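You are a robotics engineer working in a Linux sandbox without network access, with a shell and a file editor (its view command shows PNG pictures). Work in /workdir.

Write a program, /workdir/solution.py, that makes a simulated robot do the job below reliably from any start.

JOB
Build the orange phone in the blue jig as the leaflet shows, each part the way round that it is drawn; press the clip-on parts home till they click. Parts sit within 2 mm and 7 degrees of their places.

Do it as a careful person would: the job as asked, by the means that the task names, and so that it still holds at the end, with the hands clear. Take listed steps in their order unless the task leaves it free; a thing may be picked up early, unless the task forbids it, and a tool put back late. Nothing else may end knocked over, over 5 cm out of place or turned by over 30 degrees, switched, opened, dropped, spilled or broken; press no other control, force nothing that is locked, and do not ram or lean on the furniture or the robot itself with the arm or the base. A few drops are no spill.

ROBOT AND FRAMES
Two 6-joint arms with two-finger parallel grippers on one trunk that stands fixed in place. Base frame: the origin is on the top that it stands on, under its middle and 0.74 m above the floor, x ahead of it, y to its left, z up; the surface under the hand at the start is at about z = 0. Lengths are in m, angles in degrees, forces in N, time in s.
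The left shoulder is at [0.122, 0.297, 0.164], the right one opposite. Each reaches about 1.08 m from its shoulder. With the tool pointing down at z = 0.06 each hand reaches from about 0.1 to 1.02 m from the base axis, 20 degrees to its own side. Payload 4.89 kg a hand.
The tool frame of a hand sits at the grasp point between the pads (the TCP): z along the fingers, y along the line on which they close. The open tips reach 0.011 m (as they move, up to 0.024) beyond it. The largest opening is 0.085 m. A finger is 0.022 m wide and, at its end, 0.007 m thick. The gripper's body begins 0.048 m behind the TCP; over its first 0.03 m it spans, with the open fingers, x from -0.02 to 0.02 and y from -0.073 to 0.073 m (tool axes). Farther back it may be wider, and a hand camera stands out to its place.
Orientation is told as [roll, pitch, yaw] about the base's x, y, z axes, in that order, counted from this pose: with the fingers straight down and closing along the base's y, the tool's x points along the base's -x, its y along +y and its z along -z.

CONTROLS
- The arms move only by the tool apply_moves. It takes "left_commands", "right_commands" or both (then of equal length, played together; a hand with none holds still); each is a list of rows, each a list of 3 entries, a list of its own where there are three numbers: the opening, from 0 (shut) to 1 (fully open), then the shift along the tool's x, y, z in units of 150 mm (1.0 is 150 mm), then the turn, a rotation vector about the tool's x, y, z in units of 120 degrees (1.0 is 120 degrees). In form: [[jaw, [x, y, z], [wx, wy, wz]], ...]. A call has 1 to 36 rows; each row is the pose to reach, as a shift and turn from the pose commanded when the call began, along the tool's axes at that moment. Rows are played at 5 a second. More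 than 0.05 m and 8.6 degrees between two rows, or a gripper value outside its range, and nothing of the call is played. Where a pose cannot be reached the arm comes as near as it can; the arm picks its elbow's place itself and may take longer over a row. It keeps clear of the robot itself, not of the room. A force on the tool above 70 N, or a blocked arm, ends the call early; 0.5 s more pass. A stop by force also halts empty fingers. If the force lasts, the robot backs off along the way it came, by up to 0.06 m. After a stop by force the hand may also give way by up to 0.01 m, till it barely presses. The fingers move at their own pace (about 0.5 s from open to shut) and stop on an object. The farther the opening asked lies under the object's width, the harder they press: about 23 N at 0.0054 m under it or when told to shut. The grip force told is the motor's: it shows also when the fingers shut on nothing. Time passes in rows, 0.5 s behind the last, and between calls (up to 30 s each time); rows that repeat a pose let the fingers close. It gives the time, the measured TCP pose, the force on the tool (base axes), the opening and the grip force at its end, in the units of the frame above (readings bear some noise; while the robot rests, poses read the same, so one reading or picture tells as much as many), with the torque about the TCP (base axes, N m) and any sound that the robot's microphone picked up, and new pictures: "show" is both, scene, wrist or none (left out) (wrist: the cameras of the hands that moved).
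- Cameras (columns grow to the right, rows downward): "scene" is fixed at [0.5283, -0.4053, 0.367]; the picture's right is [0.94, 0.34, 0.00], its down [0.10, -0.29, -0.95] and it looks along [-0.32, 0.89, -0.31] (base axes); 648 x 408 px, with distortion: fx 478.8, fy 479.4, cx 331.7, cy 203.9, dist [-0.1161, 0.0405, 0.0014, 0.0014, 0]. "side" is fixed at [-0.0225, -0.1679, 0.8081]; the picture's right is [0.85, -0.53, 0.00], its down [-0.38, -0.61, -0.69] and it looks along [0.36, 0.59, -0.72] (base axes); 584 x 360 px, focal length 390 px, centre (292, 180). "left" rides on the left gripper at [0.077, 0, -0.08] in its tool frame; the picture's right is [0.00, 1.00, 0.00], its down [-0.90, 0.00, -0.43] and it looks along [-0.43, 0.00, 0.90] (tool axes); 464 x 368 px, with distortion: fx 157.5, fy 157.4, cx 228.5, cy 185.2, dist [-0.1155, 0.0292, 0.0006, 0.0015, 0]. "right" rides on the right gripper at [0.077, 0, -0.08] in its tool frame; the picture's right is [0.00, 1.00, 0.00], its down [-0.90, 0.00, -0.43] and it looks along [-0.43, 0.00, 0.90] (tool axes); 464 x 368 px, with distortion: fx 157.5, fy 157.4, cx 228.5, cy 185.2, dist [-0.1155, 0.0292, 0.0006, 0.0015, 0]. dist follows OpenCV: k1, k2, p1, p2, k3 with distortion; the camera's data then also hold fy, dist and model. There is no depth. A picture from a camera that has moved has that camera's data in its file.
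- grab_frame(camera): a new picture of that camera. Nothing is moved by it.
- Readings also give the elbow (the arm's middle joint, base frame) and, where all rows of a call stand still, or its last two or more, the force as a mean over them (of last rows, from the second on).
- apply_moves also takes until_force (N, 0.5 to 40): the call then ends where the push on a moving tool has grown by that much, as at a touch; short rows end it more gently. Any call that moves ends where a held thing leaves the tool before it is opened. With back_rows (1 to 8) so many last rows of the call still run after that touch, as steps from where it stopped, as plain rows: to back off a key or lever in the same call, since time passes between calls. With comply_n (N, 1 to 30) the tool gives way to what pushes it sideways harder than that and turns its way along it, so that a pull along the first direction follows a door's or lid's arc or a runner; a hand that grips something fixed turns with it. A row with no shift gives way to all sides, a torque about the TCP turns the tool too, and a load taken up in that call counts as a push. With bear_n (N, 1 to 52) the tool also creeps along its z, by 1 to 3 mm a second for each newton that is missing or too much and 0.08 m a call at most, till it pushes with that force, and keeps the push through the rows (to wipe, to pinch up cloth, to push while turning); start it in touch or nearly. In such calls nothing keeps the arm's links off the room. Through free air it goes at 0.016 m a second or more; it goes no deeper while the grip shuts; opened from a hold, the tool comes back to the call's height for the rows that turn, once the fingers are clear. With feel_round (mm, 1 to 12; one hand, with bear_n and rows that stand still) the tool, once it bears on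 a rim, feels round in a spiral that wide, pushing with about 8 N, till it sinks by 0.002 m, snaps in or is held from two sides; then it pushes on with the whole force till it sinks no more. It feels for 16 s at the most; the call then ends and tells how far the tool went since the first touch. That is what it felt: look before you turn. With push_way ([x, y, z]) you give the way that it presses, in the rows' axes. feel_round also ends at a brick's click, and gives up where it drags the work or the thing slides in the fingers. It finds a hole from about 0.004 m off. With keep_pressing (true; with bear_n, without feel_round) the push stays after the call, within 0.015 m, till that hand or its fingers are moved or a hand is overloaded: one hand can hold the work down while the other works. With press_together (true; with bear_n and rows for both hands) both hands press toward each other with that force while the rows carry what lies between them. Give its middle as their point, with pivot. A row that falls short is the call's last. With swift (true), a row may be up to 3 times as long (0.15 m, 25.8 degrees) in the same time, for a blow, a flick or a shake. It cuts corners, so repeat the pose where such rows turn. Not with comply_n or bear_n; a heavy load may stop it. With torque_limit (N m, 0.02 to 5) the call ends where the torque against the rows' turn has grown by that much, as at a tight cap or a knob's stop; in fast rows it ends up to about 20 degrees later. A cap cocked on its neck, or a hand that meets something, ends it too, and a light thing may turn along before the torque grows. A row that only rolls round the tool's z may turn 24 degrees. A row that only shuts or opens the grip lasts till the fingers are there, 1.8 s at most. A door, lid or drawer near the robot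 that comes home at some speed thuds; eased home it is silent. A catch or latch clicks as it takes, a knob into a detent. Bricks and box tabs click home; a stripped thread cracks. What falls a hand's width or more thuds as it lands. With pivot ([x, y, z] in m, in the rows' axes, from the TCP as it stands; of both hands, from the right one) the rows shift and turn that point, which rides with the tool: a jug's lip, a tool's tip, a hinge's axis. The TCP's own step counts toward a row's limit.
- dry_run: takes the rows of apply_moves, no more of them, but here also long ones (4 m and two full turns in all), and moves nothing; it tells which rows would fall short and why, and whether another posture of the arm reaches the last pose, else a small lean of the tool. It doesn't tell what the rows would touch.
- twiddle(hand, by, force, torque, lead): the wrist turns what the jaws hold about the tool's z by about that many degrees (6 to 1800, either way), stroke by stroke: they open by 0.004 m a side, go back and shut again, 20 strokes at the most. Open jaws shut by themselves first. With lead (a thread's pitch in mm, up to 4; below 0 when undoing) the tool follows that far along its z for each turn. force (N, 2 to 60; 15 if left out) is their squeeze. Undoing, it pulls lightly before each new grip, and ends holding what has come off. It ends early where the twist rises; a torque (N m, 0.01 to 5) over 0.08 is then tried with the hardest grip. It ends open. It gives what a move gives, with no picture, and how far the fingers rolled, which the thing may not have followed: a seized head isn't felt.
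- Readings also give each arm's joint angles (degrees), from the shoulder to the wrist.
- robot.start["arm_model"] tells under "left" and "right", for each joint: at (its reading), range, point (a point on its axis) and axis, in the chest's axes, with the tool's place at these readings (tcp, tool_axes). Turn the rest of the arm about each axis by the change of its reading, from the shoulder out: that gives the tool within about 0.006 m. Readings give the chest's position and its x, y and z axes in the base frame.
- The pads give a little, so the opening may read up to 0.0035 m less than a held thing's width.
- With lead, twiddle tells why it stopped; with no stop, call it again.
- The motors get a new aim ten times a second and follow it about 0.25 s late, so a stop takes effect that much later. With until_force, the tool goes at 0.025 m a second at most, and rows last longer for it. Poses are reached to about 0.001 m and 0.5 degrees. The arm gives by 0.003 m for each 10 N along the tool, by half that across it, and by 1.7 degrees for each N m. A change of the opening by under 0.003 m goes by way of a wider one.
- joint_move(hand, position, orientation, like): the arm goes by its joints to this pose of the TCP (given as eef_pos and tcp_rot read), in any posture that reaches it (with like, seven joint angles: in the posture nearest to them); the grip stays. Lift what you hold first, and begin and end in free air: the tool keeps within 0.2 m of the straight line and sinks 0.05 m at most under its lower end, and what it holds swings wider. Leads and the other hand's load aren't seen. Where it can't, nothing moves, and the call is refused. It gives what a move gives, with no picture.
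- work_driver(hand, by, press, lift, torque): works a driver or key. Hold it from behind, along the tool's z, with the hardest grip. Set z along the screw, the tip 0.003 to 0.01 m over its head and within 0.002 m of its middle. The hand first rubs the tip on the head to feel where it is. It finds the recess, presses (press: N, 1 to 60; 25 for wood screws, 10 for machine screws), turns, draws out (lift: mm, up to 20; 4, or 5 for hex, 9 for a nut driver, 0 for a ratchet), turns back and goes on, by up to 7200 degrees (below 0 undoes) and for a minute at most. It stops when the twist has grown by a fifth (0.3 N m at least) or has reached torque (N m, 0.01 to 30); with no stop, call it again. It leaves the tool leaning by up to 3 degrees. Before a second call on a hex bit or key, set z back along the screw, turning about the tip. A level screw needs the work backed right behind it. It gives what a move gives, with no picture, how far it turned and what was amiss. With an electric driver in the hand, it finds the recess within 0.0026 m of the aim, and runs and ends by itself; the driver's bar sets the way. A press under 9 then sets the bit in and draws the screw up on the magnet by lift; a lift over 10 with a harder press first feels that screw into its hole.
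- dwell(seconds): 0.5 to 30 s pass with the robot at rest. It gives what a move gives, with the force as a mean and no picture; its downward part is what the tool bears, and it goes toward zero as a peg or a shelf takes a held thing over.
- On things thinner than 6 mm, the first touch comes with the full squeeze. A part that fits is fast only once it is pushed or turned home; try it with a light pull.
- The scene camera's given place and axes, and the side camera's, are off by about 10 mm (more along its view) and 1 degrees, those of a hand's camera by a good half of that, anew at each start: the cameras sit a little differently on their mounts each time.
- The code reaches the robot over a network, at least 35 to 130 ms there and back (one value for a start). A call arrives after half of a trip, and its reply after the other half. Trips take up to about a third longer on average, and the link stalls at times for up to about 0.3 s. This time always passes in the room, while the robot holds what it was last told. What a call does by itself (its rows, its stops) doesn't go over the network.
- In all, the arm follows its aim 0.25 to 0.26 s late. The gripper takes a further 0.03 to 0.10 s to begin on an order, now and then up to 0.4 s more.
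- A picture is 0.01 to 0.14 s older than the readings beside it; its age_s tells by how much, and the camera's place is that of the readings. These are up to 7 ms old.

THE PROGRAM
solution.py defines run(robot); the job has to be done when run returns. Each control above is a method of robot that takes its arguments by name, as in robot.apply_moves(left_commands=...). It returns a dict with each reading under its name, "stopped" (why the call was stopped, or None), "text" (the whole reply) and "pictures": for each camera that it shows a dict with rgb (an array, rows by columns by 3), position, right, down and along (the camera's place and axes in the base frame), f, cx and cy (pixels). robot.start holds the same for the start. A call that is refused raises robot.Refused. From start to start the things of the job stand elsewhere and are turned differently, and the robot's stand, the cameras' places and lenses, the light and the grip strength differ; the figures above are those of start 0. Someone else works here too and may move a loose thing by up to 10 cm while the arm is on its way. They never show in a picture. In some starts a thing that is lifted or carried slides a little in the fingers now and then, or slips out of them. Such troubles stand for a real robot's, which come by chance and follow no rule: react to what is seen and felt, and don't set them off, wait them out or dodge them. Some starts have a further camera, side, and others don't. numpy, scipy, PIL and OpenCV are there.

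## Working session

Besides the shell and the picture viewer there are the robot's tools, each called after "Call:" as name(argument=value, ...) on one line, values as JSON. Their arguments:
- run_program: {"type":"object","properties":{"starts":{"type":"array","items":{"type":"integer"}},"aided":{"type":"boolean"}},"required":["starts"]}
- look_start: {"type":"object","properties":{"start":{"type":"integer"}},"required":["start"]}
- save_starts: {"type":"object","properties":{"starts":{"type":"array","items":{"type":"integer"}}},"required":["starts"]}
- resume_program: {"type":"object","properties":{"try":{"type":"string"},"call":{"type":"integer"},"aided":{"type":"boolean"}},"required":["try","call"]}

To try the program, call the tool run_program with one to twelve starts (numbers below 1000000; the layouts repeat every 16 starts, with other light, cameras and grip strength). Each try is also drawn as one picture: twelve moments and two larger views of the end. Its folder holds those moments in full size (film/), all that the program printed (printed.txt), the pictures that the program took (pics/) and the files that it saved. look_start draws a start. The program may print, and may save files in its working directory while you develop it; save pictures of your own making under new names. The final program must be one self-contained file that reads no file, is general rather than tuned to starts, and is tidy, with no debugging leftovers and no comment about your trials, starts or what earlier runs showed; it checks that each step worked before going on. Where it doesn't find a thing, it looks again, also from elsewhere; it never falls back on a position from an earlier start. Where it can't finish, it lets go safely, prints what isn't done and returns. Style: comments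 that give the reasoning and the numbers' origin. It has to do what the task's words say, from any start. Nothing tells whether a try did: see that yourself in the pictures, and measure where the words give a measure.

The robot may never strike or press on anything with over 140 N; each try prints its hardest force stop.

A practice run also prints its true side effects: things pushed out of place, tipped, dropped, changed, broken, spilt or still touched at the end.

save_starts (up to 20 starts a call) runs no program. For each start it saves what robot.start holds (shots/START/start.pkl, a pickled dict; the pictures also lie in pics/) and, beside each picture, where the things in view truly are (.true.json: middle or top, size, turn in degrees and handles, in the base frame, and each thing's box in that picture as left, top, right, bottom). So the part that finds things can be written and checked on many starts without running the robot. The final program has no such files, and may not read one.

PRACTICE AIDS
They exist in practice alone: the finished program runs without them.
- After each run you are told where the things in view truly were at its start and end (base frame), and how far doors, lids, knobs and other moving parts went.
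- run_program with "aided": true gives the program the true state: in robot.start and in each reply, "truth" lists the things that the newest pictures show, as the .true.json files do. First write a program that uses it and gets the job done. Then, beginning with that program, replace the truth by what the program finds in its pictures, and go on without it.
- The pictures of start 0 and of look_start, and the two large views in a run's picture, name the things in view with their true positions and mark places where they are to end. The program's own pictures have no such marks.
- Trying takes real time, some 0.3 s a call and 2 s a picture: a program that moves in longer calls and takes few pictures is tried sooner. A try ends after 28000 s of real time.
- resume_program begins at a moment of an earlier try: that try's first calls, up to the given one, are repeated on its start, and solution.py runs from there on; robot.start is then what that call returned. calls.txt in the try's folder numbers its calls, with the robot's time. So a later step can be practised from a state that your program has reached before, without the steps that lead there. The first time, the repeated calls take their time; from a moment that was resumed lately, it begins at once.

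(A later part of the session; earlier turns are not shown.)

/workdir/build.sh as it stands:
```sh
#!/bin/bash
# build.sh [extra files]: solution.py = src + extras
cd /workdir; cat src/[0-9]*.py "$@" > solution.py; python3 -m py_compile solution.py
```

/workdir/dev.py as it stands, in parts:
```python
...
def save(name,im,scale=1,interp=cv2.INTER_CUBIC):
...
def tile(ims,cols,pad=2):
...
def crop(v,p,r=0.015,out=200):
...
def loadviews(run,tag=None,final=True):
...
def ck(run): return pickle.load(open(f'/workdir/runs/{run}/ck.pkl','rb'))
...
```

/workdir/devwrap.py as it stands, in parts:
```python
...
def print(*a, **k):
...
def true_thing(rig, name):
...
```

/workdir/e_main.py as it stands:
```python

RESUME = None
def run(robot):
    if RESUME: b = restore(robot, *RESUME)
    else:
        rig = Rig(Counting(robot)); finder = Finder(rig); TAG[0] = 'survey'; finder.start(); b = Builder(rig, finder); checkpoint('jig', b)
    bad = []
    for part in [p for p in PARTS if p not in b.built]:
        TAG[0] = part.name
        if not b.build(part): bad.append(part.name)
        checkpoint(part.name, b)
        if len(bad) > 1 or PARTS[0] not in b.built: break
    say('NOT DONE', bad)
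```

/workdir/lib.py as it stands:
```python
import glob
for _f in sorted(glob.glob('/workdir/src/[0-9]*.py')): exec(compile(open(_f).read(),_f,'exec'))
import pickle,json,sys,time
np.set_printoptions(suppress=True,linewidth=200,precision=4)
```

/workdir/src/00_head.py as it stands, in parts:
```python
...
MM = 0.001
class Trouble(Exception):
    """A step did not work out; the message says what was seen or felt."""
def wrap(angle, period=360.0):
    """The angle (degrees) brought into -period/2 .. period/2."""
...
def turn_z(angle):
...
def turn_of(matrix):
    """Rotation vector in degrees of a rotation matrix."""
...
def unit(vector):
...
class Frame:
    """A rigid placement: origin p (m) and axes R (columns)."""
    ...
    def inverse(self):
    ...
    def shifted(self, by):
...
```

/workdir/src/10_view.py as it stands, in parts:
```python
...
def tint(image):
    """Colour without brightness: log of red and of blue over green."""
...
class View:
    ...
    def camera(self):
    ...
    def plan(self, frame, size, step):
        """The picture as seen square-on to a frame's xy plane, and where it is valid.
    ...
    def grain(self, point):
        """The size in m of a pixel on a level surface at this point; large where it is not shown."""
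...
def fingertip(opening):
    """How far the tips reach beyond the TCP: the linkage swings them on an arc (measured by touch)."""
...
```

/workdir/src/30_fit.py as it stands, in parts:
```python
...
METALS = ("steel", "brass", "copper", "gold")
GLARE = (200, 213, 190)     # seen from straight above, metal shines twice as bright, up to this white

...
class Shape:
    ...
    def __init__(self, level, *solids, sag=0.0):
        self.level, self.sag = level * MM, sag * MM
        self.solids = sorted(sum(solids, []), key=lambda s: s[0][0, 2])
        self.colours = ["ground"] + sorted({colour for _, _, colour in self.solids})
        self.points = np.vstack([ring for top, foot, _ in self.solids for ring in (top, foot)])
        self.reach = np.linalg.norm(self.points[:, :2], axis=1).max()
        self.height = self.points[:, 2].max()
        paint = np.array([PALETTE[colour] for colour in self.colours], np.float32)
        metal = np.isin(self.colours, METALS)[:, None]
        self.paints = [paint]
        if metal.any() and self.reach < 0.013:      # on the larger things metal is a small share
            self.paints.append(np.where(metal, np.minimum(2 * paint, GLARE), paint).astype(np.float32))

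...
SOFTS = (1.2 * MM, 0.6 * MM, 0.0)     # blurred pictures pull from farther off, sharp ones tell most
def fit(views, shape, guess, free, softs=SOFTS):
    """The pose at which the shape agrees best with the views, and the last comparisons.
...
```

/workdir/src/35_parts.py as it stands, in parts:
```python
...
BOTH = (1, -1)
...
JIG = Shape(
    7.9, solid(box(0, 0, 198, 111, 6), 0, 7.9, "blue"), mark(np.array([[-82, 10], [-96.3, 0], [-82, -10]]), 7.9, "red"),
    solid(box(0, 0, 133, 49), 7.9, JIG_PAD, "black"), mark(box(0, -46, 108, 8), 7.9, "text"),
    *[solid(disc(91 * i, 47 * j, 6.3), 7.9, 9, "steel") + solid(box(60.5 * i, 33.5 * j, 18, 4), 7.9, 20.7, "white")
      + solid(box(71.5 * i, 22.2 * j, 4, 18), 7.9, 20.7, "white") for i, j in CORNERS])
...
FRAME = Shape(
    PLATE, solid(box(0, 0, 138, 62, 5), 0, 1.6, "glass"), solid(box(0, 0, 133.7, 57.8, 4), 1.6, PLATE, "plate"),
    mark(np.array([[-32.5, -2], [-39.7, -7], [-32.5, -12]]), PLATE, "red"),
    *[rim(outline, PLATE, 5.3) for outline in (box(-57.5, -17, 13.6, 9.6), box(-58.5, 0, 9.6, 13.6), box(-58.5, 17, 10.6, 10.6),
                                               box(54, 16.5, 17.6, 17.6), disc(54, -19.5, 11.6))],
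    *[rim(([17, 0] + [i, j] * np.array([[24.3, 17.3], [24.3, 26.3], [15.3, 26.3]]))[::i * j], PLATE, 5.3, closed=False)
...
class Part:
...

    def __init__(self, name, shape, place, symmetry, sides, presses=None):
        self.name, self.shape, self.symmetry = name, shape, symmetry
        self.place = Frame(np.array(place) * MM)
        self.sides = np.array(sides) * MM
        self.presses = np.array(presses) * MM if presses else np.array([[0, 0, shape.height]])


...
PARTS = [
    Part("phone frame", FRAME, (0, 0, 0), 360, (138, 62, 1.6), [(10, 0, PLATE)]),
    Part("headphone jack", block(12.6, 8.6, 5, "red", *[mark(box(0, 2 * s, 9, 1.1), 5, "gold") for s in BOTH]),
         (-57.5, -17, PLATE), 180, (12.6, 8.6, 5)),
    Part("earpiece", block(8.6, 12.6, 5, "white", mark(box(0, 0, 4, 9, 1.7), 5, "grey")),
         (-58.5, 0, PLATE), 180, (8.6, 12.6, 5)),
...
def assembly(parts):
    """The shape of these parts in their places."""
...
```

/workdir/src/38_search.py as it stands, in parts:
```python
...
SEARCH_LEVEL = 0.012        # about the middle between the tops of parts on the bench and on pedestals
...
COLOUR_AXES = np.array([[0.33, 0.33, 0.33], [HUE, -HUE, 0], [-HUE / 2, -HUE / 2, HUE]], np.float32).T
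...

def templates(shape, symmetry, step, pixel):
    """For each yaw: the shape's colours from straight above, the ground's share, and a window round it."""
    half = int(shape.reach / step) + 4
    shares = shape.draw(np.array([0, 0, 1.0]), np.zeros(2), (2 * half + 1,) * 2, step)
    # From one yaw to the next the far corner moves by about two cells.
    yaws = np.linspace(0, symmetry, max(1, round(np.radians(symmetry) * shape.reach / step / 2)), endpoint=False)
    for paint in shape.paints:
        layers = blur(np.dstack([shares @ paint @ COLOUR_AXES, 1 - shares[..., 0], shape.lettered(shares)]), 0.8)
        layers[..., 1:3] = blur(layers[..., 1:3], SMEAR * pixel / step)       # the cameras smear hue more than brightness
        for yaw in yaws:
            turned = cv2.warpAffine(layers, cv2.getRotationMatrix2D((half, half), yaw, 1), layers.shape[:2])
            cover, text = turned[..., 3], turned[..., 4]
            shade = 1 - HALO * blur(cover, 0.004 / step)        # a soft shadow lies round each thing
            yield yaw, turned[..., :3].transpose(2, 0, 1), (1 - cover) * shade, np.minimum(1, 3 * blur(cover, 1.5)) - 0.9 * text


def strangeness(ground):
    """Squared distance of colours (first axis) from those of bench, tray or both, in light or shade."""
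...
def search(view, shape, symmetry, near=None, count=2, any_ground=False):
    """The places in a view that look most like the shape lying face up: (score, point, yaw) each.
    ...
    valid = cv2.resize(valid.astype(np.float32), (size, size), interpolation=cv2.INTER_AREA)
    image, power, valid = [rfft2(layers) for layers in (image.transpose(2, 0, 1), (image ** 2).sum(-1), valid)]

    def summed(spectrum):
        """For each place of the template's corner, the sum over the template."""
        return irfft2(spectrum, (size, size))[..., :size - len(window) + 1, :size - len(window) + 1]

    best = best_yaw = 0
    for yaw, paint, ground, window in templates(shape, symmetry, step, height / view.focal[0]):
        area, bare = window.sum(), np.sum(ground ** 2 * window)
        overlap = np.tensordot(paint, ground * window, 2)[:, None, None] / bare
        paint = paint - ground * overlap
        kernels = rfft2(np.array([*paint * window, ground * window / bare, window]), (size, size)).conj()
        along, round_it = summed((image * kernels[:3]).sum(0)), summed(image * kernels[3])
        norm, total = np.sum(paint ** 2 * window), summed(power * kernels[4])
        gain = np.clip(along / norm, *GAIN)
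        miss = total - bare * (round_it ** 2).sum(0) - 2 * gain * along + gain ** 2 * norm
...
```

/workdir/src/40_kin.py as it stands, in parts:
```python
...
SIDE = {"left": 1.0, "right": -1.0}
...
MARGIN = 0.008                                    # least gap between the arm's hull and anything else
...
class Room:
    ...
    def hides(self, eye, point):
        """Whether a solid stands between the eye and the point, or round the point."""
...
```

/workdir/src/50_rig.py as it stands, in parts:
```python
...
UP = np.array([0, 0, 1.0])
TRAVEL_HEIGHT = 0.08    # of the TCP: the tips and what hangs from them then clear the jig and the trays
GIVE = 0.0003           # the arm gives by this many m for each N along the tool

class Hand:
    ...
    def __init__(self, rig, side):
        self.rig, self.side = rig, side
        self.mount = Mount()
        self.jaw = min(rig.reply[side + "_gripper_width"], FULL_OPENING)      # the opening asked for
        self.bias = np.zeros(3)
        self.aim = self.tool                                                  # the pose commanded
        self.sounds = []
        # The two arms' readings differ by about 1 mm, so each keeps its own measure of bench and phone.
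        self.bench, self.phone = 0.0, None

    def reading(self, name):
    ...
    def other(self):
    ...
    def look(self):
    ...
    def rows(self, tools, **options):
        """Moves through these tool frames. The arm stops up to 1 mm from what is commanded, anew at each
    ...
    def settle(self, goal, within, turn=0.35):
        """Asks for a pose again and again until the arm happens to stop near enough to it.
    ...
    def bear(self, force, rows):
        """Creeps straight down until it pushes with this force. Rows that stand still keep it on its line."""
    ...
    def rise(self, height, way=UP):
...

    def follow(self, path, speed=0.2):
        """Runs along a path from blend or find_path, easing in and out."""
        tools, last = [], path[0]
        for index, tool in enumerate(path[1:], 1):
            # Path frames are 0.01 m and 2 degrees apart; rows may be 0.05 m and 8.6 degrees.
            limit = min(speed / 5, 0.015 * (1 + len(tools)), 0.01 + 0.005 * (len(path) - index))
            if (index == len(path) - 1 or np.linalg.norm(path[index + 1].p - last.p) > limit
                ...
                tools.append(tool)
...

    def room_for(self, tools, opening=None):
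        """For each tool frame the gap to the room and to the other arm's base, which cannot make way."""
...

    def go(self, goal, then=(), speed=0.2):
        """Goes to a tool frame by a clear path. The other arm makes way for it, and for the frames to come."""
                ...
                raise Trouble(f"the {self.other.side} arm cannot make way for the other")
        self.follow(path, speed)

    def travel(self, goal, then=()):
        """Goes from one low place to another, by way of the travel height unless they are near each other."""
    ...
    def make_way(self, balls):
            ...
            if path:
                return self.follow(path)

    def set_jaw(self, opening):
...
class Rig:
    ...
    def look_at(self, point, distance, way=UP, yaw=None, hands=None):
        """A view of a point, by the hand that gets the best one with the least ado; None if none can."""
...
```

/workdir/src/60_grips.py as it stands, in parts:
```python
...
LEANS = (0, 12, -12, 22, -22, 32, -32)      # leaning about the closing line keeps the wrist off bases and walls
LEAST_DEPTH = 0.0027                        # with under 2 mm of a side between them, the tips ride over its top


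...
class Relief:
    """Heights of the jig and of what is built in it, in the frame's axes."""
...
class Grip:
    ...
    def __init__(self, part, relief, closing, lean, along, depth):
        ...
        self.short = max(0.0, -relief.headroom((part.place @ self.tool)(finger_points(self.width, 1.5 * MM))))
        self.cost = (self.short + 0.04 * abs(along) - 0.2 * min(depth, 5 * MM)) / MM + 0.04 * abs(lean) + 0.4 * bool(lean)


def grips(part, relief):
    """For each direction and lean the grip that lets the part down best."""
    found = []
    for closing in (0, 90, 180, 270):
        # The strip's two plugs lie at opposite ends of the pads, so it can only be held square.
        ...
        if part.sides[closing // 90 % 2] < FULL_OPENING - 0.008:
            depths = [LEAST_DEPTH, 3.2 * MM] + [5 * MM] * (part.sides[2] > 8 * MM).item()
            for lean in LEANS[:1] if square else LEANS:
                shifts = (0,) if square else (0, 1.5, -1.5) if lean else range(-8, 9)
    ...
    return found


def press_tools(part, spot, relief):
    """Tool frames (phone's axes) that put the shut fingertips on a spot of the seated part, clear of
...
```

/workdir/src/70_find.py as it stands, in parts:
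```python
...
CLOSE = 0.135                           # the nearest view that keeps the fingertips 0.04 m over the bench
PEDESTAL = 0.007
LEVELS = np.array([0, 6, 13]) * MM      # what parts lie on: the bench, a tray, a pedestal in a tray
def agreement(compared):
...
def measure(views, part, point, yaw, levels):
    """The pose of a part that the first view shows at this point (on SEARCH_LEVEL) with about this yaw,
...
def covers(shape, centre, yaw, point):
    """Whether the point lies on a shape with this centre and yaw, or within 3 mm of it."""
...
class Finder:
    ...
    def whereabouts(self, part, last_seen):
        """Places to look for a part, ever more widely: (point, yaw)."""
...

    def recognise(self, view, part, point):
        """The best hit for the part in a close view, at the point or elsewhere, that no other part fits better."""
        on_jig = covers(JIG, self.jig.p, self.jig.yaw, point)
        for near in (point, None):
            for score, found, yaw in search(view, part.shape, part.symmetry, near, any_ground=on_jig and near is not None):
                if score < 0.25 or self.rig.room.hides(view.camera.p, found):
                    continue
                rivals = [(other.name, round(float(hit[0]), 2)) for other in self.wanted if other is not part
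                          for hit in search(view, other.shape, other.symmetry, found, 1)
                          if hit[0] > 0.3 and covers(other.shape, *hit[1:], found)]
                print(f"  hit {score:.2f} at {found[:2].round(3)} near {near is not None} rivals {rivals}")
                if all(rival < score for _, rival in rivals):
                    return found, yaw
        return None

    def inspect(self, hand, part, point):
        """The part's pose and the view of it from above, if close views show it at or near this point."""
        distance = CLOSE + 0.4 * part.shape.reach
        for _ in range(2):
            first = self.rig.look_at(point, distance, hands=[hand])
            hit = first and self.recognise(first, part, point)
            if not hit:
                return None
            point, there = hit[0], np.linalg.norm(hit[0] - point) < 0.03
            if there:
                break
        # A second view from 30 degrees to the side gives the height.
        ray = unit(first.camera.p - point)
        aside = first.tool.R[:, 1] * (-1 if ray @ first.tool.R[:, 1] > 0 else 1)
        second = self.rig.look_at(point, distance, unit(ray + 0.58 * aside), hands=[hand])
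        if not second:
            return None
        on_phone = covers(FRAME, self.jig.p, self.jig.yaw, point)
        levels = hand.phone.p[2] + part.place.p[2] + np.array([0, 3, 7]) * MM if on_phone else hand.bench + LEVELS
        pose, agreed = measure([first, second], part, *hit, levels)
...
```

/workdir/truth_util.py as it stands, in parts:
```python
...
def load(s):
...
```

```bash
cd /workdir; python3 - <<'E'
from dev import *
ims=[]
V=loadviews('023_start1','copper shield'); p=np.array([0.415,-0.137,0.017])
for v in V[:3]:
    im,ok=v.plan(Frame(p),(5,5),MM); g,_=v.plan(Frame(p+[0.015,0.01,0]),(5,5),MM); print(im.mean((0,1)),g.mean((0,1)))
    ims.append(crop(v,p,0.016,200))
TR=pickle.load(open('v/truth.pkl','rb'))
for name in ('copper shield','square shield'):
  for s in range(8):
    c=np.array(TR[s][name])+[0,0,0.002]
    for v in loadviews(f'022_start{s}'):
        a=np.degrees(np.arccos(unit(v.camera.p-c)[2]))
        if v.grain(c)<0.002 and a<22:
            im,ok=v.plan(Frame(c),(5,5),MM); g,_=v.plan(Frame(c+[0.02,0.015,0]),(5,5),MM); print(name,s,round(a),im.mean((0,1)).round(),g.mean((0,1)).round())
save('a',tile(ims,3))
E
```

```text
[160.6919 172.3389 136.0973] [129.1255 141.2399 122.452 ]
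[176.1203 177.3744 126.7968] [129.8376 142.4186 123.5303]
[178.1639 160.7783 103.203 ] [127.7671 139.0716 121.074 ]
copper shield 0 20 [178. 141.  85.] [143. 157. 137.]
copper shield 0 12 [171. 176. 117.] [143. 156. 136.]
copper shield 2 21 [186. 136.  73.] [137. 148. 131.]
copper shield 3 8 [238. 194. 122.] [144. 156. 137.]
copper shield 4 11 [161. 155. 101.] [134. 149. 129.]
copper shield 5 9 [165. 163. 103.] [139. 151. 133.]
copper shield 6 12 [163. 106.  56.] [102. 110.  96.]
square shield 2 12 [186. 202. 183.] [135. 147. 129.]
square shield 4 17 [175. 189. 172.] [132. 144. 126.]
square shield 5 21 [152. 160. 140.] [140. 150. 133.]
square shield 7 20 [186. 198. 174.] [145. 157. 138.]
```

View /workdir/v/a.png

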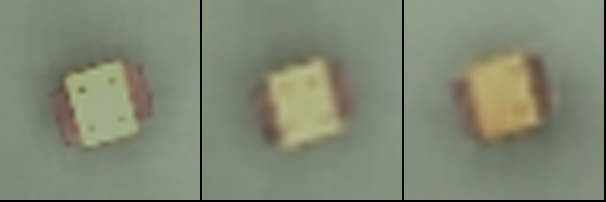

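```bash
cd /workdir; python3 - <<'E'
def sub(path, a, b, n=1):
    s=open(path).read(); assert s.count(a)>=1, (path,a); open(path,'w').write(s.replace(a,b) if n==0 else s.replace(a,b,n))
sub('src/30_fit.py','GLARE = (200, 213, 190)     # seen from straight above, metal shines twice as bright, up to this white','GLARE = (170, 180, 158)     # seen from straight above, metal shines up to this white')
sub('src/30_fit.py','np.minimum(2 * paint, GLARE)','np.minimum(1.3 * paint + 55, GLARE)')
sub('src/38_search.py','def templates(shape, symmetry, step, pixel):','def templates(shape, paints, symmetry, step, pixel):')
sub('src/38_search.py','for paint in shape.paints:','for paint in paints:')
sub('src/38_search.py','''    for yaw, paint, ground, window in templates(shape, symmetry, step, height / view.focal[0]):''','''    paints = shape.paints[:1] if near is None else shape.paints
    for yaw, paint, ground, window in templates(shape, paints, symmetry, step, height / view.focal[0]):''')
E
python3 - <<'E'
from dev import *
for name in ('wide camera','copper shield'):
    V=loadviews('023_start1',name); p=ck('023_start1')['port board']['leads'][name][0][0]
    for v in V[:3]: print(name,[(o.name,round(float(h[0]),2)) for o in PARTS[8:] for h in search(v,o.shape,o.symmetry,p,1) if h[0]>0.1])
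for name in ('square shield','card reader','main camera'):
    V=loadviews('023_start1',name); p=ck('023_start1')['port board']['leads'][name][0][0]
    for v in V[:2]: print(name,[(o.name,round(float(h[0]),2)) for o in PARTS[8:] for h in search(v,o.shape,o.symmetry,p,1) if h[0]>0.1])
E
```

```text
wide camera [('wide camera', 0.69)]
wide camera [('wide camera', 0.58)]
wide camera [('wide camera', 0.45)]
copper shield []
copper shield [('copper shield', 0.3)]
copper shield []
square shield [('square shield', 0.74)]
square shield [('wide camera', 0.15), ('square shield', 0.25)]
card reader [('card reader', 0.8), ('copper shield', 0.28)]
card reader [('card reader', 0.72), ('copper shield', 0.23), ('battery', 0.14)]
main camera []
main camera []
```

```bash
cd /workdir; python3 - <<'E'
def sub(path, a, b, n=1):
    s=open(path).read(); assert s.count(a)>=1, (path,a); open(path,'w').write(s.replace(a,b) if n==0 else s.replace(a,b,n))
s=open('src/70_find.py').read()
i=s.index('    def recognise(self')
s=s[:i]+'''    def recognise(self, view, part, point):
        """Where a close view shows the part near this point, and its yaw, unless another part fits better."""
        on_jig = covers(JIG, self.jig.p, self.jig.yaw, point)
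        for score, found, yaw in search(view, part.shape, part.symmetry, point, any_ground=on_jig):
            if score > 0.25 and not self.rig.room.hides(view.camera.p, found):
                rivals = [(other.name, round(float(hit[0]), 2)) for other in self.wanted if other is not part
                          for hit in search(view, other.shape, other.symmetry, found, 1)
                          if hit[0] > 0.3 and covers(other.shape, *hit[1:], found)]
                print(f"  hit {score:.2f} at {found[:2].round(3)} rivals {rivals}")
                if all(rival < score for _, rival in rivals):
                    return found, yaw
        return None

    def inspect(self, hand, part, point):
        """The part's pose and the view of it from above, if close views show it near this point."""
        distance = CLOSE + 0.4 * part.shape.reach
        above = self.rig.look_at(point, distance, hands=[hand])
        if not above:
            raise Trouble(f"the {hand.side} hand gets no view of {point.round(3)}")
        # A second view from 30 degrees to the side gives the height, and is free of the metals' glare.
        ray = unit(above.camera.p - point)
        aside = above.tool.R[:, 1] * (-1 if ray @ above.tool.R[:, 1] > 0 else 1)
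        slanted = self.rig.look_at(point, distance, unit(ray + 0.58 * aside), hands=[hand]) or above
        on_phone = covers(FRAME, self.jig.p, self.jig.yaw, point)
        levels = hand.phone.p[2] + part.place.p[2] + np.array([0, 3, 7]) * MM if on_phone else hand.bench + LEVELS
        for views in ([above, slanted], [slanted, above]):
            hit = self.recognise(views[0], part, point)
            if hit:
                pose, agreed = measure(views, part, *hit, levels)
                print(f"  seen", (pose.p / MM).round(1), f"{pose.yaw:.1f} tilt {pose.tilt:.1f} agreed {agreed:.2f}")
                if agreed > 0.2:
                    return pose, above
        return None
'''
open('src/70_find.py','w').write(s)

sub('src/60_grips.py','''LEAST_DEPTH = 0.0027                        # with under 2 mm of a side between them, the tips ride over its top
''','''DEPTHS = np.array([2.8, 3.6, 6]) * MM       # with under 2 mm of a side between them, the tips ride over its top
''')
sub('src/60_grips.py','''        self.cost = (self.short + 0.04 * abs(along) - 0.2 * min(depth, 5 * MM)) / MM + 0.04 * abs(lean) + 0.4 * bool(lean)
''','''        self.cost = (0.6 * self.short + 0.04 * abs(along) - min(depth, DEPTHS[1]) - 0.15 * depth) / MM
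        self.cost += 0.04 * abs(lean) + 0.4 * bool(lean)
''')
sub('src/60_grips.py','''def grips(part, relief):
    """For each direction and lean the grip that lets the part down best."""
    found = []
''','''def grips(part, relief, room):
    """For each direction and lean the best grip, if the tips may reach this far below the part's foot."""
    found, depths = [], set(np.minimum(DEPTHS, part.sides[2] + room))
''')
sub('src/60_grips.py','''            depths = [LEAST_DEPTH, 3.2 * MM] + [5 * MM] * (part.sides[2] > 8 * MM).item()
''','')
sub('src/50_rig.py','''        self.sounds = []
''','''        self.sounds, self.speed = [], BRISK
''')
sub('src/50_rig.py','''GIVE = 0.0003 ''','''BRISK, GENTLE = 0.2, 0.1    # m/s, with empty fingers and with a part in them
GIVE = 0.0003 ''')
sub('src/50_rig.py','def follow(self, path, speed=0.2):','def follow(self, path):')
sub('src/50_rig.py','limit = min(speed / 5,','limit = min(self.speed / 5,')
sub('src/50_rig.py','def go(self, goal, then=(), speed=0.2):','def go(self, goal, then=()):')
sub('src/50_rig.py','self.follow(path, speed)','self.follow(path)')
sub('src/35_parts.py','''    def __init__(self, name, shape, place, symmetry, sides, presses=None):
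        self.name, self.shape, self.symmetry = name, shape, symmetry
''','''    def __init__(self, name, shape, place, symmetry, sides, presses=None):
        self.name, self.shape, self.symmetry = name, shape, symmetry
        self.clips = name not in ("phone frame", "headphone jack", "earpiece", "selfie camera", "vibration motor", "loudspeaker", "main board", "port board")
''')
E
cat > src/80_work.py <<'E'


# ----------------------------------------------------------------------------------------------
# Building the phone
# ----------------------------------------------------------------------------------------------
PLAY = 0.003            # between each open pad and the part
SQUEEZE = 0.005         # the opening asked for lies this far under the part's width: 13 to 22 N


def turned(pose, part):
    """The poses that look the same as this one, each with the cost of preferring it."""
    return [(pose @ Frame(R=turn_z(turn)), 0.5 * bool(turn)) for turn in range(0, 360, part.symmetry or 30)]


def cluttered(view, tool, width, on_bench):
    """The share of the ground under the open fingers that bears something, or is a tray's raised edge."""
    share = 0.0
    for side in BOTH:
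        under = tool([0, side * (width / 2 + PLAY + 0.004), fingertip(width)])
        image, valid = view.plan(Frame(under, turn_z(tool.yaw)), (13, 5), 2 * MM)
        strange = strangeness((image @ COLOUR_AXES).transpose(2, 0, 1)) > 35 ** 2
        share += np.mean(valid & (strange | on_bench & (tint(image)[..., 0] > -0.17))) / 2
    return share


class Builder:
    def __init__(self, rig, finder):
        self.rig, self.finder, self.built = rig, finder, []
        self.relief, self.last_seen, self.failed, self.doubted = None, None, [], None

    def plans(self, part, pose, hands, view=None):
        """Ways to bring the part from this pose to its place, best first: (cost, hand, pose, grip)."""
        found, above = [], pose.p[2] - np.mean([hand.bench for hand in hands])
        raised = above > 0.0095 and pose.tilt < 1
        options = grips(part, self.relief, PEDESTAL - 2 * MM if raised else -0.5 * MM)
        for hand in hands:
            seat = hand.phone @ part.place
            # Of the turns that look alike, the one nearest to the seat's keeps the part as it was laid out.
            start = min((alike for alike, _ in turned(pose, part)), key=lambda alike: abs(wrap(alike.yaw - seat.yaw)))
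            alikes = turned(start, part)
            for grip in options:
                opening = grip.width + 2 * PLAY
                tools = [alike @ grip.tool for alike, _ in alikes] + [seat @ grip.tool]
                gaps = np.minimum(hand.room_for(tools, opening), hand.room_for([t.shifted(0.04 * UP) for t in tools], opening))
                for (alike, cost), tool, gap in zip(alikes, tools, np.minimum(gaps, gaps[-1])):
                    if gap > MARGIN / 2 and tool.tilt < 36:
                        cost += grip.cost + 40 * max(0, 0.02 - gap) + 0.3 * np.linalg.norm(tool.p - hand.tool.p)
                        cost += 8 * cluttered(view, tool, grip.width, above < 3 * MM) if view else 0
                        cost += sum(3 * abs(tool.R[:, 1] @ bad.R[:, 1]) ** 4 + 2 * (tool.R[:, 0] @ bad.R[:, 0] > 0.98)
                                    for bad in self.failed if np.linalg.norm(bad.p - tool.p) < 0.03)
                        found.append((cost + abs(wrap(tool.yaw - hand.tool.yaw)) / 900, hand, alike, grip))
        return sorted(found, key=lambda plan: plan[0])

    def choose(self, part):
        """Finds the part and the best way to take it. The hand that takes it has to measure it itself."""
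        for point, yaw in self.finder.whereabouts(part, self.last_seen):
            rough = Frame([*point[:2], LEVELS[-1]], turn_z(yaw))
            hands = [hand for _, hand, _, _ in self.plans(part, rough, list(self.rig.hands.values()))]
            hands += sorted(self.rig.hands.values(), key=lambda hand: -SIDE[hand.side] * point[1])
            seen = None
            for hand in dict.fromkeys(hands):
                try:
                    seen = self.finder.inspect(hand, part, point)
                except Trouble as trouble:
                    print(f"  {trouble}")
                    continue
                if not seen:
                    break
                pose, view = seen
                point = np.array([*pose.p[:2], SEARCH_LEVEL])
                self.last_seen = (point, pose.yaw)
                plans = self.plans(part, pose, [hand], view)
                if plans:
                    return plans[0][1:]
            if seen:
                raise Trouble("no hand can take it from there to its place")
        return None

    def pick(self, hand, part, pose, grip):
        """Takes the part and lifts it; returns its pose in the tool's axes."""
        tool, out = pose @ grip.tool, pose.R[:, 2]
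        self.failed.append(tool)
        hand.jaw = grip.width + 2 * PLAY
        hand.travel(tool.shifted(0.018 * out), [tool])
        now, compared = fit([hand.look()], part.shape, pose, "xy", SOFTS[1:])
        print(f"  hover {(pose.inverse() @ now).p / MM} expl {agreement(compared):.2f}")
        # From here steel can look just like the tray, so a place that was measured twice is believed.
        twice = self.doubted and np.linalg.norm(self.doubted.p - pose.p) < 0.002
        if not twice and (agreement(compared) < 0.1 or np.linalg.norm(now.p - pose.p) > 0.003):
            self.failed.pop()
            self.doubted = pose
            raise Trouble("it does not show where it was seen")
        # An arm's height reading may be 1.5 mm off in places, which is more than a grip can spare. So the
        # open fingers, whose tips stand a little higher, first feel for the floor beside a level part.
        foot = fingertip(grip.width) - fingertip(hand.opening) - grip.under
        above = pose.p[2] - hand.bench
        floors = [foot, foot + PEDESTAL - part.shape.sag] if 0.0095 < above < 0.016 else [foot]
        feel = pose.tilt < 0.1 and above < 0.016
        heights = (0.010, 0.003, -floors[-1], -floors[-1] - 0.0025) if feel else (0.010, 0.003, 0, 0)
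        hand.rows([tool.shifted(height * out) for height in heights], until_force=8)
        reached = (hand.tool.p - tool.p) @ out
        miss = min((reached + floor for floor in floors), key=abs)
        print(f"  floor {miss / MM:.2f} reached {reached / MM:.1f} {hand.force}")
        if feel and abs(miss) < 0.002 and (hand.force[2] > 1.5 or miss < 0):
            pose, tool = pose.shifted(miss * UP), tool.shifted(miss * UP)
        elif reached > 0.001:
            raise Trouble("the fingers met something beside it")
        hand.rows([tool])
        hand.settle(tool, (0.8, 0.6, 0.25))
        # Closing centres the part between the pads and turns it square to them.
        held, wanted = hand.tool.inverse() @ pose, grip.tool.inverse()
        held = Frame([held.p[0], wanted.p[1], held.p[2]], wanted.R)
        hand.set_jaw(grip.width - SQUEEZE)
        print(f"  grip c{grip.closing} l{grip.lean} d {grip.depth / MM:.1f} short {grip.short / MM:.1f} {hand.side}: w {(hand.opening - grip.width) / MM:.1f} f {hand.reading('gripper_force')} {hand.force}")
        self.confirm(hand, grip)
        hand.speed = GENTLE
        stopped = hand.rise(0.025, out)
        if stopped:
            raise Trouble(f"it did not come up: {stopped}")
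        self.confirm(hand, grip)
        self.failed.pop()
        return held

    def confirm(self, hand, grip):
        """A held part keeps the pads within about 1 mm of its width."""
        if not -1.5 * MM < hand.opening - grip.width < 1.8 * MM:
            raise Trouble(f"the fingers stand {hand.opening / MM:.1f} mm apart instead of {grip.width / MM:.1f}")

    def in_hand(self, hand, part, grip, held):
        view = hand.look()
        free = "yx"[grip.closing // 90 % 2] if part.shape.reach < 0.02 else "xyzXYZ"
        pose, (compared,) = fit([view], part.shape, view.tool @ held, free, (0.6 * MM, 0.0))
        change = (view.tool @ held).inverse() @ pose
        print(f"  in hand {change.p / MM} {turn_of(change.R).round(1)} expl {compared.explained:.2f} w {(hand.opening - grip.width) / MM:.1f} f {hand.reading('gripper_force')}")
        return view.tool.inverse() @ pose

    def place(self, hand, part, grip, held):
        seat = hand.phone @ part.place
        tool, hover = seat @ held.inverse(), max(part.shape.height + MM, grip.short + 3 * MM)
        hand.travel(tool.shifted((hover + 0.012) * UP), [tool])
        self.confirm(hand, grip)
        self.in_hand(hand, part, grip, held)
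        hand.go(tool.shifted((hover + MM) * UP))
        hand.settle(tool.shifted(hover * UP), (0.3, 0.3, 0.8))
        self.confirm(hand, grip)
        self.last_seen = (np.array([*seat.p[:2], SEARCH_LEVEL]), seat.yaw)
        hand.bear(2, int(1500 * hover) + 5)
        if hand.force[2] < 0.8:
            hand.bear(2, 5)
        print(f"  down {(seat.inverse() @ hand.tool @ held).p / MM} {hand.force} {hand.sounds}")
        hand.set_jaw(grip.width + 0.003)
        hand.speed = BRISK
        hand.rise(hover + 0.012)

    def check(self, hand, part):
        seat = hand.phone @ part.place
        view = self.rig.look_at(seat([0, 0, part.shape.level]), CLOSE + 0.3 * part.shape.reach, hands=[hand])
        phone, whole = fit([view], assembly(self.built + [part]), hand.phone, "xyZ", SOFTS[1:])
        moved = hand.phone.inverse() @ phone
        seat = phone @ part.place
        pose, (compared,) = fit([view], part.shape, seat, "xyZ" if part.symmetry else "xy", SOFTS[1:])
        change = seat.inverse() @ pose
        print(f"  placed {change.p[:2] / MM} {change.yaw:.1f} expl {compared.explained:.2f}; phone {moved.p[:2] / MM} {moved.yaw:.2f} expl {agreement(whole):.2f} {hand.sounds}")
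        return phone

    def press(self, hand, part):
        for spot in part.presses:
            options = [(cost, hand.phone @ tool) for cost, tool in press_tools(part, spot, self.relief)]
            gaps = hand.room_for([tool for _, tool in options], 0.0)
            _, tool = min(((cost + abs(wrap(tool.yaw - hand.tool.yaw)) / 300, tool) for (cost, tool), gap in zip(options, gaps) if gap > MARGIN), key=lambda option: option[0])
            hand.jaw = 0.0
            hand.travel(tool.shifted(0.018 * UP), [tool])
            hand.go(tool.shifted(0.006 * UP))
            hand.settle(tool.shifted(0.005 * UP), (0.7, 0.7, 1))
            line = ""
            for force in (2, 5, 10, 18, 30, 45):
                hand.bear(force, 13 if force == 2 else 4)
                line += f" {hand.force[2]:.0f}N:{(hand.tool.p - tool.p)[2] / MM:.2f}{hand.sounds or ''}"
                if force > 2 and (hand.sounds[-1:] == ["snap"] or not part.clips) or force >= 30 and part.name not in ("back cover", "camera cover"):
                    break
            print("  press" + line)
            hand.rise(0.02)

    def back_off(self):
        """After a trouble: what is still held is let down where it is, and the hands come up."""
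        for hand in self.rig.hands.values():
            hand.speed = BRISK
            if hand.tool.p[2] < TRAVEL_HEIGHT - 0.01:
                if hand.jaw < hand.opening - MM and hand.opening > 0.005:
                    hand.set_jaw(hand.opening + 0.004)
                hand.rise(0.03)

    def build(self, part):
        """Brings one part home, trying again from wherever it then is. Returns whether it worked."""
        self.relief, self.last_seen, self.failed, self.doubted = Relief(self.built), None, [], None
        for _ in range(4):
            try:
                plan = self.choose(part)
                if not plan:
                    print(f"  the {part.name} is not to be found")
                    return False
                hand, pose, grip = plan
                hand.sounds = []
                held = self.pick(hand, part, pose, grip)
                try:
                    self.in_hand(hand, part, grip, held)
                    self.place(hand, part, grip, held)
                except Trouble:
                    self.last_seen = (np.array([*hand.tool.p[:2], SEARCH_LEVEL]), 0.0)
                    raise
                phone = self.check(hand, part)
                self.press(hand, part)
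                phone = self.check(hand, part)
                if part is PARTS[0]:
                    hand.phone, hand.other.phone = phone, self.check(hand.other, part)
                self.built.append(part)
                self.finder.wanted.remove(part)
                return True
            except Trouble as trouble:
                print(f"  {part.name}: {trouble}")
                self.back_off()
        return False
E
cat >> devwrap.py <<'E'
_in_hand, _check = Builder.in_hand, Builder.check
def _in_hand2(self, hand, part, grip, held):
    r = _in_hand(self, hand, part, grip, held); t = true_thing(self.rig, part.name)
    if t: print('      T in hand', ((hand.tool @ held).inverse()(t['centre']) * 1e3).round(1), f"yaw {wrap(t['yaw'] - (hand.tool @ held).yaw, part.symmetry or 1):.0f} tilt {t.get('tilt')}")
    return r
def _check2(self, hand, part):
    r = _check(self, hand, part); t = true_thing(self.rig, part.name); f = true_thing(self.rig, 'phone frame')
    if t and f:
        F = Frame(f['centre'], turn_z(f['yaw']))
        print('      T placed', ((F.inverse()(t['centre']) - part.place.p) * 1e3).round(1), f"yaw {wrap(t['yaw'] - f['yaw']):.0f} tilt {t.get('tilt')} size {t.get('size')}")
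    return r
Builder.in_hand, Builder.check = _in_hand2, _check2
E
./build.sh devwrap.py e_main.py
```

```text
(no output)
```

Call:
run_program(starts=[1,9], aided=true)

```text
start 1: the program ran to its end; ended at 1536 s after 977 calls; force stops 0; side effects: none; picture: runs/026_start1/film.png
truly, at the start (base frame, m): phone frame middle [0.267, 0.404, 0.017], turned -88.0 degrees; earpiece middle [0.315, -0.236, 0.016], turned -73.0 degrees; selfie camera middle [0.433, -0.197, 0.016], turned -73.0 degrees; headphone jack middle [0.256, -0.255, 0.016], turned -73.0 degrees; loudspeaker middle [0.237, -0.196, 0.016], turned -68.0 degrees; vibration motor middle [0.355, -0.158, 0.015], turned -71.0 degrees; green main board middle [0.269, 0.277, 0.015], turned -87.0 degrees; blue port board middle [0.365, 0.234, 0.015], turned -93.0 degrees; teal battery middle [0.361, 0.444, 0.016], turned -85.0 degrees; fingerprint reader middle [0.374, -0.217, 0.015], turned -74.0 degrees; main camera middle [0.218, -0.138, 0.016], turned -73.0 degrees; wide camera middle [0.394, -0.079, 0.016], turned -70.0 degrees; square shield middle [0.276, -0.118, 0.015], turned -75.0 degrees; copper shield middle [0.414, -0.138, 0.015], turned -75.0 degrees; card reader middle [0.248, 0.17, 0.002], turned 82.0 degrees; orange link strip middle [0.46, 0.261, 0.013], turned -86.0 degrees
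truly, at the end (base frame, m): phone frame middle [0.33, 0.085, 0.02], turned -90.0 degrees; loudspeaker middle [0.237, -0.196, 0.016], turned -68.0 degrees; green main board middle [0.33, 0.115, 0.023], turned -90.0 degrees; blue port board middle [0.327, 0.031, 0.023], turned -89.0 degrees; teal battery middle [0.33, 0.068, 0.022], turned -90.0 degrees; main camera middle [0.218, -0.137, 0.016], turned -70.0 degrees; square shield middle [0.337, 0.107, 0.024], turned -90.0 degrees; orange link strip middle [0.32, 0.068, 0.025], turned -89.0 degrees; small bracket middle [0.33, 0.032, 0.024], turned 90.0 degrees; orange back cover middle [0.33, 0.085, 0.026], turned -90.0 degrees; camera bezel middle [0.378, 0.124, 0.01], turned -90.0 degrees; narrow parts board middle [0.325, -0.167, 0.007], turned -72.0 degrees; leaflet middle [0.619, 0.085, 0.133], turned -90.0 degrees; wide parts board middle [0.363, 0.344, 0.007], turned -89.0 degrees
NOT DONE ['loudspeaker', 'camera cover']

start 9: the program ran to its end; ended at 1590 s after 1119 calls; force stops 0; side effects: none; picture: runs/026_start9/film.png
truly, at the start (base frame, m): phone frame middle [0.18, 0.311, 0.017], turned -87.0 degrees; earpiece middle [0.335, -0.345, 0.016], turned -91.0 degrees; selfie camera middle [0.459, -0.344, 0.016], turned -91.0 degrees; headphone jack middle [0.273, -0.345, 0.016], turned -90.0 degrees; loudspeaker middle [0.273, -0.283, 0.016], turned -86.0 degrees; vibration motor middle [0.397, -0.282, 0.015], turned -88.0 degrees; green main board middle [0.185, 0.184, 0.015], turned -86.0 degrees; blue port board middle [0.282, 0.143, 0.015], turned -92.0 degrees; teal battery middle [0.273, 0.353, 0.016], turned -84.0 degrees; fingerprint reader middle [0.397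, -0.344, 0.015], turned -92.0 degrees; main camera middle [0.272, -0.221, 0.016], turned -91.0 degrees; wide camera middle [0.458, -0.22, 0.016], turned -88.0 degrees; square shield middle [0.334, -0.221, 0.015], turned -92.0 degrees; copper shield middle [0.459, -0.282, 0.015], turned -93.0 degrees; card reader middle [0.147, -0.117, 0.002], turned 81.0 degrees; orange link strip middle [0.376, 0.172, 0.013], turned -85.0 degrees
truly, at the end (base frame, m): phone frame middle [0.33, -0.065, 0.02], turned -90.0 degrees; loudspeaker middle [0.347, -0.119, 0.022], turned -90.0 degrees; green main board middle [0.33, -0.035, 0.023], turned -90.0 degrees; blue port board middle [0.327, -0.119, 0.023], turned -89.0 degrees; teal battery middle [0.33, -0.082, 0.022], turned -90.0 degrees; fingerprint reader middle [0.33, -0.045, 0.031], turned -92.0 degrees; main camera middle [0.347, -0.025, 0.025], turned -90.0 degrees; square shield middle [0.337, -0.043, 0.024], turned -91.0 degrees; orange link strip middle [0.32, -0.082, 0.025], turned -88.0 degrees; large bracket middle [0.33, -0.035, 0.025], turned -90.0 degrees; small bracket middle [0.33, -0.118, 0.024], turned 90.0 degrees; orange back cover middle [0.33, -0.065, 0.026], turned -90.0 degrees; camera bezel middle [0.339, -0.025, 0.034], turned -90.0 degrees; wide parts board middle [0.277, 0.253, 0.007], turned -88.0 degrees; leaflet middle [0.615, -0.095, 0.133], turned -88.0 degrees; narrow parts board middle [0.366, -0.283, 0.007], turned -89.0 degrees
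NOT DONE []
```

```bash
cd /workdir; grep -v "hit \|hover\|floor\|seen" runs/026_start9/log.txt | cut -c1-190 | sed -n '1,200p' | grep -v "T in hand\|in hand" | cut -c1-150
```

```text
  jig ends [ 1.07 -0.48]
  left touch -0.49 [-0.33  0.48  2.66]
  left mount [-4.    4.22 -7.41] [ 0.27  0.1  -0.59] [330.75 -64.28  -0.49] -90.0 [0.69 0.7  0.61 0.7  0.59 0.7 ]
  right touch 0.05 [-0.32 -0.32  2.88]
  right mount [ 3.52 -8.37  2.42] [-0.12 -0.08 -0.33] [329.68 -65.21   0.05] -89.88 [0.57 0.71 0.56 0.72 0.65 0.72]
== jig: call 84 t 166 cpu 26
  grip c270 l0 d 6.0 short 0.0 right: w -0.2 f 12.0 [0.05 0.04 0.18]
  down [-0.346  0.022 -0.644] [-0.28 -0.58  2.04] []
  placed [ 0.    -0.001] 0.0 expl 0.53; phone [-0.11   0.053] 0.10 expl 0.53 []
      T placed [0. 0. 0.] yaw 0 tilt 0 size [0.138, 0.062, 0.008]
  press 1N:-0.13 4N:-0.33
  placed [-0.  0.] -0.0 expl 0.57; phone [-0.342  0.132] 0.11 expl 0.57 []
      T placed [0. 0. 0.] yaw 0 tilt 0 size [0.138, 0.062, 0.008]
  placed [-0.  0.] -0.0 expl 0.60; phone [-0.29   0.206] 0.06 expl 0.60 []
      T placed [0. 0. 0.] yaw 0 tilt 0 size [0.138, 0.062, 0.008]
== phone frame: call 144 t 272 cpu 32
  grip c270 l0 d 3.6 short 0.6 left: w 0.3 f 17.3 [0.15 0.04 0.08]
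  down [-0.19   0.054  0.997] [-0.09  0.21  1.25] []
  placed [-0.063 -0.244] 0.3 expl 0.71; phone [-0.072 -0.088] 0.04 expl 0.72 []
      T placed [-0.5 -0.  -1.3] yaw 0 tilt 0 size [0.013, 0.009, 0.005]
  press 1N:0.22 5N:0.12
  placed [-0.118 -0.202] 0.7 expl 0.66; phone [ 0.288 -0.122] 0.01 expl 0.73 []
      T placed [ 0.5 -0.  -1.3] yaw 0 tilt 0 size [0.013, 0.009, 0.005]
== headphone jack: call 192 t 334 cpu 37
  grip c0 l0 d 3.6 short 0.6 left: w 0.3 f 14.5 [-0.18  0.09  0.21]
  down [ 0.22  -0.145  0.757] [-0.21  0.23  1.14] []
  placed [-0.038 -0.095] 0.9 expl 0.90; phone [ 0.312 -0.052] 0.17 expl 0.69 []
      T placed [-0.5  0.  -1.3] yaw 1 tilt 0 size [0.009, 0.013, 0.005]
  press 1N:0.45 5N:0.25
  placed [ 0.053 -0.102] 0.6 expl 0.88; phone [ 0.335 -0.288] 0.13 expl 0.69 []
      T placed [-0.5  0.  -1.3] yaw 1 tilt 0 size [0.009, 0.013, 0.005]
== earpiece: call 230 t 397 cpu 42
  grip c0 l0 d 3.6 short 0.9 left: w 0.5 f 16.0 [ 0.08  0.03 -0.13]
  down [0.082 0.223 1.013] [ 0.17 -0.33  2.17] []
  placed [ 0.079 -0.053] -0.1 expl 0.19; phone [ 0.273 -0.434] 0.16 expl 0.67 []
      T placed [-0.5 -0.  -1.3] yaw -1 tilt 0 size [0.01, 0.01, 0.005]
  press 1N:0.11 4N:0.01
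  placed [ 0.165 -0.074] -0.2 expl 0.15; phone [ 0.465 -0.055] 0.10 expl 0.68 []
      T placed [ 0.5 -0.  -1.3] yaw -1 tilt 0 size [0.01, 0.01, 0.005]
== selfie camera: call 277 t 459 cpu 47
  grip c0 l0 d 3.6 short 1.1 left: w 0.1 f 13.2 [ 0.07  0.02 -0.02]
  down [-0.483  0.133  1.044] [0.11 0.09 1.44] []
  placed [0.34  0.011] -0.0 expl 0.79; phone [ 0.399 -0.256] 0.10 expl 0.61 []
      T placed [-0.   0.5 -1.8] yaw 2 tilt 0 size [0.011, 0.011, 0.005]
  press 1N:-0.09 5N:-0.29
  placed [ 0.309 -0.08 ] -0.0 expl 0.81; phone [ 0.494 -0.139] 0.15 expl 0.63 []
      T placed [ 1.   0.5 -1.8] yaw 2 tilt 0 size [0.011, 0.011, 0.005]
== vibration motor: call 329 t 522 cpu 52
  grip c180 l0 d 3.6 short 0.6 left: w 0.7 f 14.0 [-0.09 -0.01 -0.07]
  down [0.505 0.353 1.185] [-0.08  0.02  1.23] []
  placed [ 0.198 -0.054] -3.6 expl 0.40; phone [0.137 0.168] 0.12 expl 0.62 []
      T placed [ 0.   0.5 -1.3] yaw 0 tilt 0 size [0.017, 0.017, 0.005]
  press 1N:0.01 5N:0.01
  placed [ 0.023 -0.024] -0.1 expl 0.43; phone [0.311 0.193] 0.11 expl 0.63 []
      T placed [ 0.   0.5 -1.3] yaw 0 tilt 0 size [0.017, 0.017, 0.005]
== loudspeaker: call 393 t 606 cpu 62
  grip c270 l0 d 3.6 short 0.8 right: w -0.1 f 14.3 [0.23 0.28 0.17]
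  down [-0.001  0.699  0.611] [-0.31 -0.15  1.57] []
  placed [0.183 0.128] -0.5 expl 0.63; phone [0.3   0.189] -0.07 expl 0.67 []
      T placed [ 0.5  0.  -2. ] yaw -1 tilt 0 size [0.039, 0.053, 0.003]
  press 1N:-0.21 5N:-0.21
  placed [0.145 0.124] -0.4 expl 0.64; phone [0.462 0.236] -0.08 expl 0.68 []
      T placed [ 0.5  0.  -2. ] yaw 0 tilt 0 size [0.039, 0.053, 0.003]
== main board: call 436 t 668 cpu 69
  grip c0 l-12 d 3.6 short 0.8 right: w 0.0 f 14.1 [-0.04 -0.11  0.26]
  down [0.182 0.21  0.497] [-0.19 -0.45  0.87] []
  placed [-0.298  0.085] 0.3 expl 0.71; phone [ 0.143 -0.019] -0.06 expl 0.66 []
      T placed [-0. -0. -2.] yaw 0 tilt 0 size [0.02, 0.018, 0.005]
  press 1N:-0.17 4N:-0.17
  placed [-0.357  0.155] 0.0 expl 0.73; phone [ 0.091 -0.168] -0.02 expl 0.67 []
      T placed [-0. -0. -2.] yaw 0 tilt 0 size [0.02, 0.018, 0.005]
== port board: call 483 t 726 cpu 71
  grip c0 l0 d 3.6 short 1.2 right: w 0.6 f 13.3 [ 0.05 -0.03  0.18]
  down [-0.337  0.479  1.415] [-0.18 -0.17  1.45] []
  placed [-0.1   -0.312] 0.4 expl 0.94; phone [-0.159  0.052] 0.07 expl 0.75 []
      T placed [0.  0.  0.8] yaw 0 tilt 0 size [0.011, 0.011, 0.006]
   >> 526 heard: snap
  press 1N:-0.00['snap'] 5N:-0.10['snap']
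  placed [ 0.037 -0.176] 0.4 expl 0.94; phone [-0.038  0.36 ] 0.04 expl 0.76 ['snap']
      T placed [ 0.   0.  -1.2] yaw 0 tilt 0 size [0.011, 0.011, 0.006]
== wide camera: call 530 t 789 cpu 76
  grip c180 l0 d 3.6 short 1.5 right: w 0.3 f 15.2 [ 0.08 -0.12  0.04]
  down [ 0.479 -0.05   1.623] [ 0.3  -0.04  1.14] []
  placed [-0.095 -0.163] -0.2 expl 0.09; phone [ 0.507 -0.305] 0.27 expl 0.73 []
      T placed [ 0.  -0.5  0.8] yaw 0 tilt 0 size [0.014, 0.014, 0.006]
   >> 581 heard: snap
  press 1N:0.36['snap'] 5N:0.26['snap']
  placed [-0.203 -0.107] 0.8 expl 0.11; phone [0.34  0.012] 0.23 expl 0.76 ['snap']
      T placed [ 0.  -0.5 -1.2] yaw 0 tilt 0 size [0.014, 0.014, 0.006]
== main camera: call 585 t 885 cpu 88
  grip c270 l0 d 3.6 short 1.5 right: w 0.4 f 13.8 [-0.05 -0.2   0.13]
  down [-0.127  0.919  1.618] [-0.31 -0.08  1.61] []
  placed [-0.273  0.16 ] 0.0 expl 0.87; phone [ 0.225 -0.081] 0.10 expl 0.71 []
      T placed [-0.5  0.5 -0.2] yaw 0 tilt 0 size [0.018, 0.018, 0.004]
   >> 644 heard: snap
  press 1N:-0.19['snap'] 4N:-0.19['snap']
  placed [-0.205  0.428] -0.3 expl 0.78; phone [ 0.158 -0.126] 0.12 expl 0.70 ['snap']
      T placed [-0.5  0.5 -2.2] yaw 0 tilt 0 size [0.018, 0.018, 0.004]
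== square shield: call 648 t 965 cpu 97
  grip c180 l0 d 3.3 short 1.3 right: w 0.2 f 15.8 [-0.02 -0.11  0.16]
  down [-0.098  0.43   1.422] [-0.16 -0.19  1.58] []
  placed [0.004 0.321] -0.0 expl 0.79; phone [0.    0.174] -0.00 expl 0.71 []
      T placed [ 0.   0.5 -0.2] yaw -180 tilt 0 size [0.014, 0.008, 0.004]
   >> 682 heard: snap
  press 1N:0.23['snap'] 5N:0.13['snap']
  placed [-0.026 -0.117] 0.2 expl 0.82; phone [-0.056  0.084] 0.05 expl 0.74 ['snap']
      T placed [ 0.   0.5 -2.2] yaw -180 tilt 0 size [0.014, 0.008, 0.004]
== card reader: call 687 t 1019 cpu 101
  grip c180 l-32 d 3.6 short 0.3 right: w 5.8 f 24.1 [-0.21 -0.16  0.37]
  copper shield: the fingers stand 15.6 mm apart instead of 9.8
  grip c90 l0 d 3.6 short 5.5 right: w 0.4 f 15.4 [ 0.1  -0.04  0.26]
  down [0.227 0.113 4.371] [-0.19 -0.15  1.15] []
  placed [-0.093  0.303] 2.4 expl 0.92; phone [-0.138  0.098] -0.19 expl 0.73 []
      T placed [ 0.   1.  -0.2] yaw 2 tilt 0 size [0.01, 0.012, 0.004]
   >> 749 heard: snap
  press 1N:0.02['snap'] 4N:0.02['snap']
  placed [-0.079  0.243] 2.7 expl 0.89; phone [-0.155  0.149] -0.17 expl 0.73 ['snap']
      T placed [ 0.   1.  -2.2] yaw 2 tilt 0 size [0.01, 0.012, 0.004]
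== copper shield: call 754 t 1108 cpu 110
  grip c90 l0 d 3.6 short 0.0 right: w 0.1 f 13.9 [-0.22 -0.22  0.06]
  down [ 0.167  0.133 -0.071] [0.   0.04 1.07] []
  placed [0.186 0.045] 0.4 expl 0.72; phone [-0.091  0.2  ] -0.13 expl 0.73 []
      T placed [ 0.   0.  -1.3] yaw 0 tilt 0 size [0.048, 0.052, 0.005]
  press 1N:-0.15 4N:-0.15 9N:-0.25 18N:-0.35 28N:-0.45
  placed [0.304 0.034] 0.4 expl 0.73; phone [0.049 0.328] -0.15 expl 0.73 []
      T placed [ 0.   0.  -1.3] yaw 0 tilt 0 size [0.048, 0.052, 0.005]
== battery: call 801 t 1173 cpu 115
  grip c0 l0 d 3.6 short 4.1 right: w 0.5 f 13.8 [ 0.09 -0.02  0.38]
  down [-0.097 -0.434  3.764] [-0.14 -0.37  1.36] []
  placed [0.096 0.222] 1.7 expl 0.70; phone [-0.019  0.362] -0.04 expl 0.71 []
      T placed [-0.8  0.5 -1.6] yaw 2 tilt 0 size [0.07, 0.03, 0.003]
   >> 864 heard: snap
  press 1N:0.09 4N:-0.01 9N:-0.21['snap']
  press 1N:-0.01['snap'] 5N:-0.21['snap']
  placed [0.034 0.059] 2.0 expl 0.72; phone [-0.238  0.023] -0.03 expl 0.71 ['snap']
      T placed [ 0.3  0.5 -2.6] yaw 2 tilt 0 size [0.07, 0.03, 0.003]
== link strip: call 879 t 1268 cpu 117
  grip c90 l0 d 6.0 short 0.0 right: w -0.0 f 14.6 [ 0.02 -0.25 -0.16]
```

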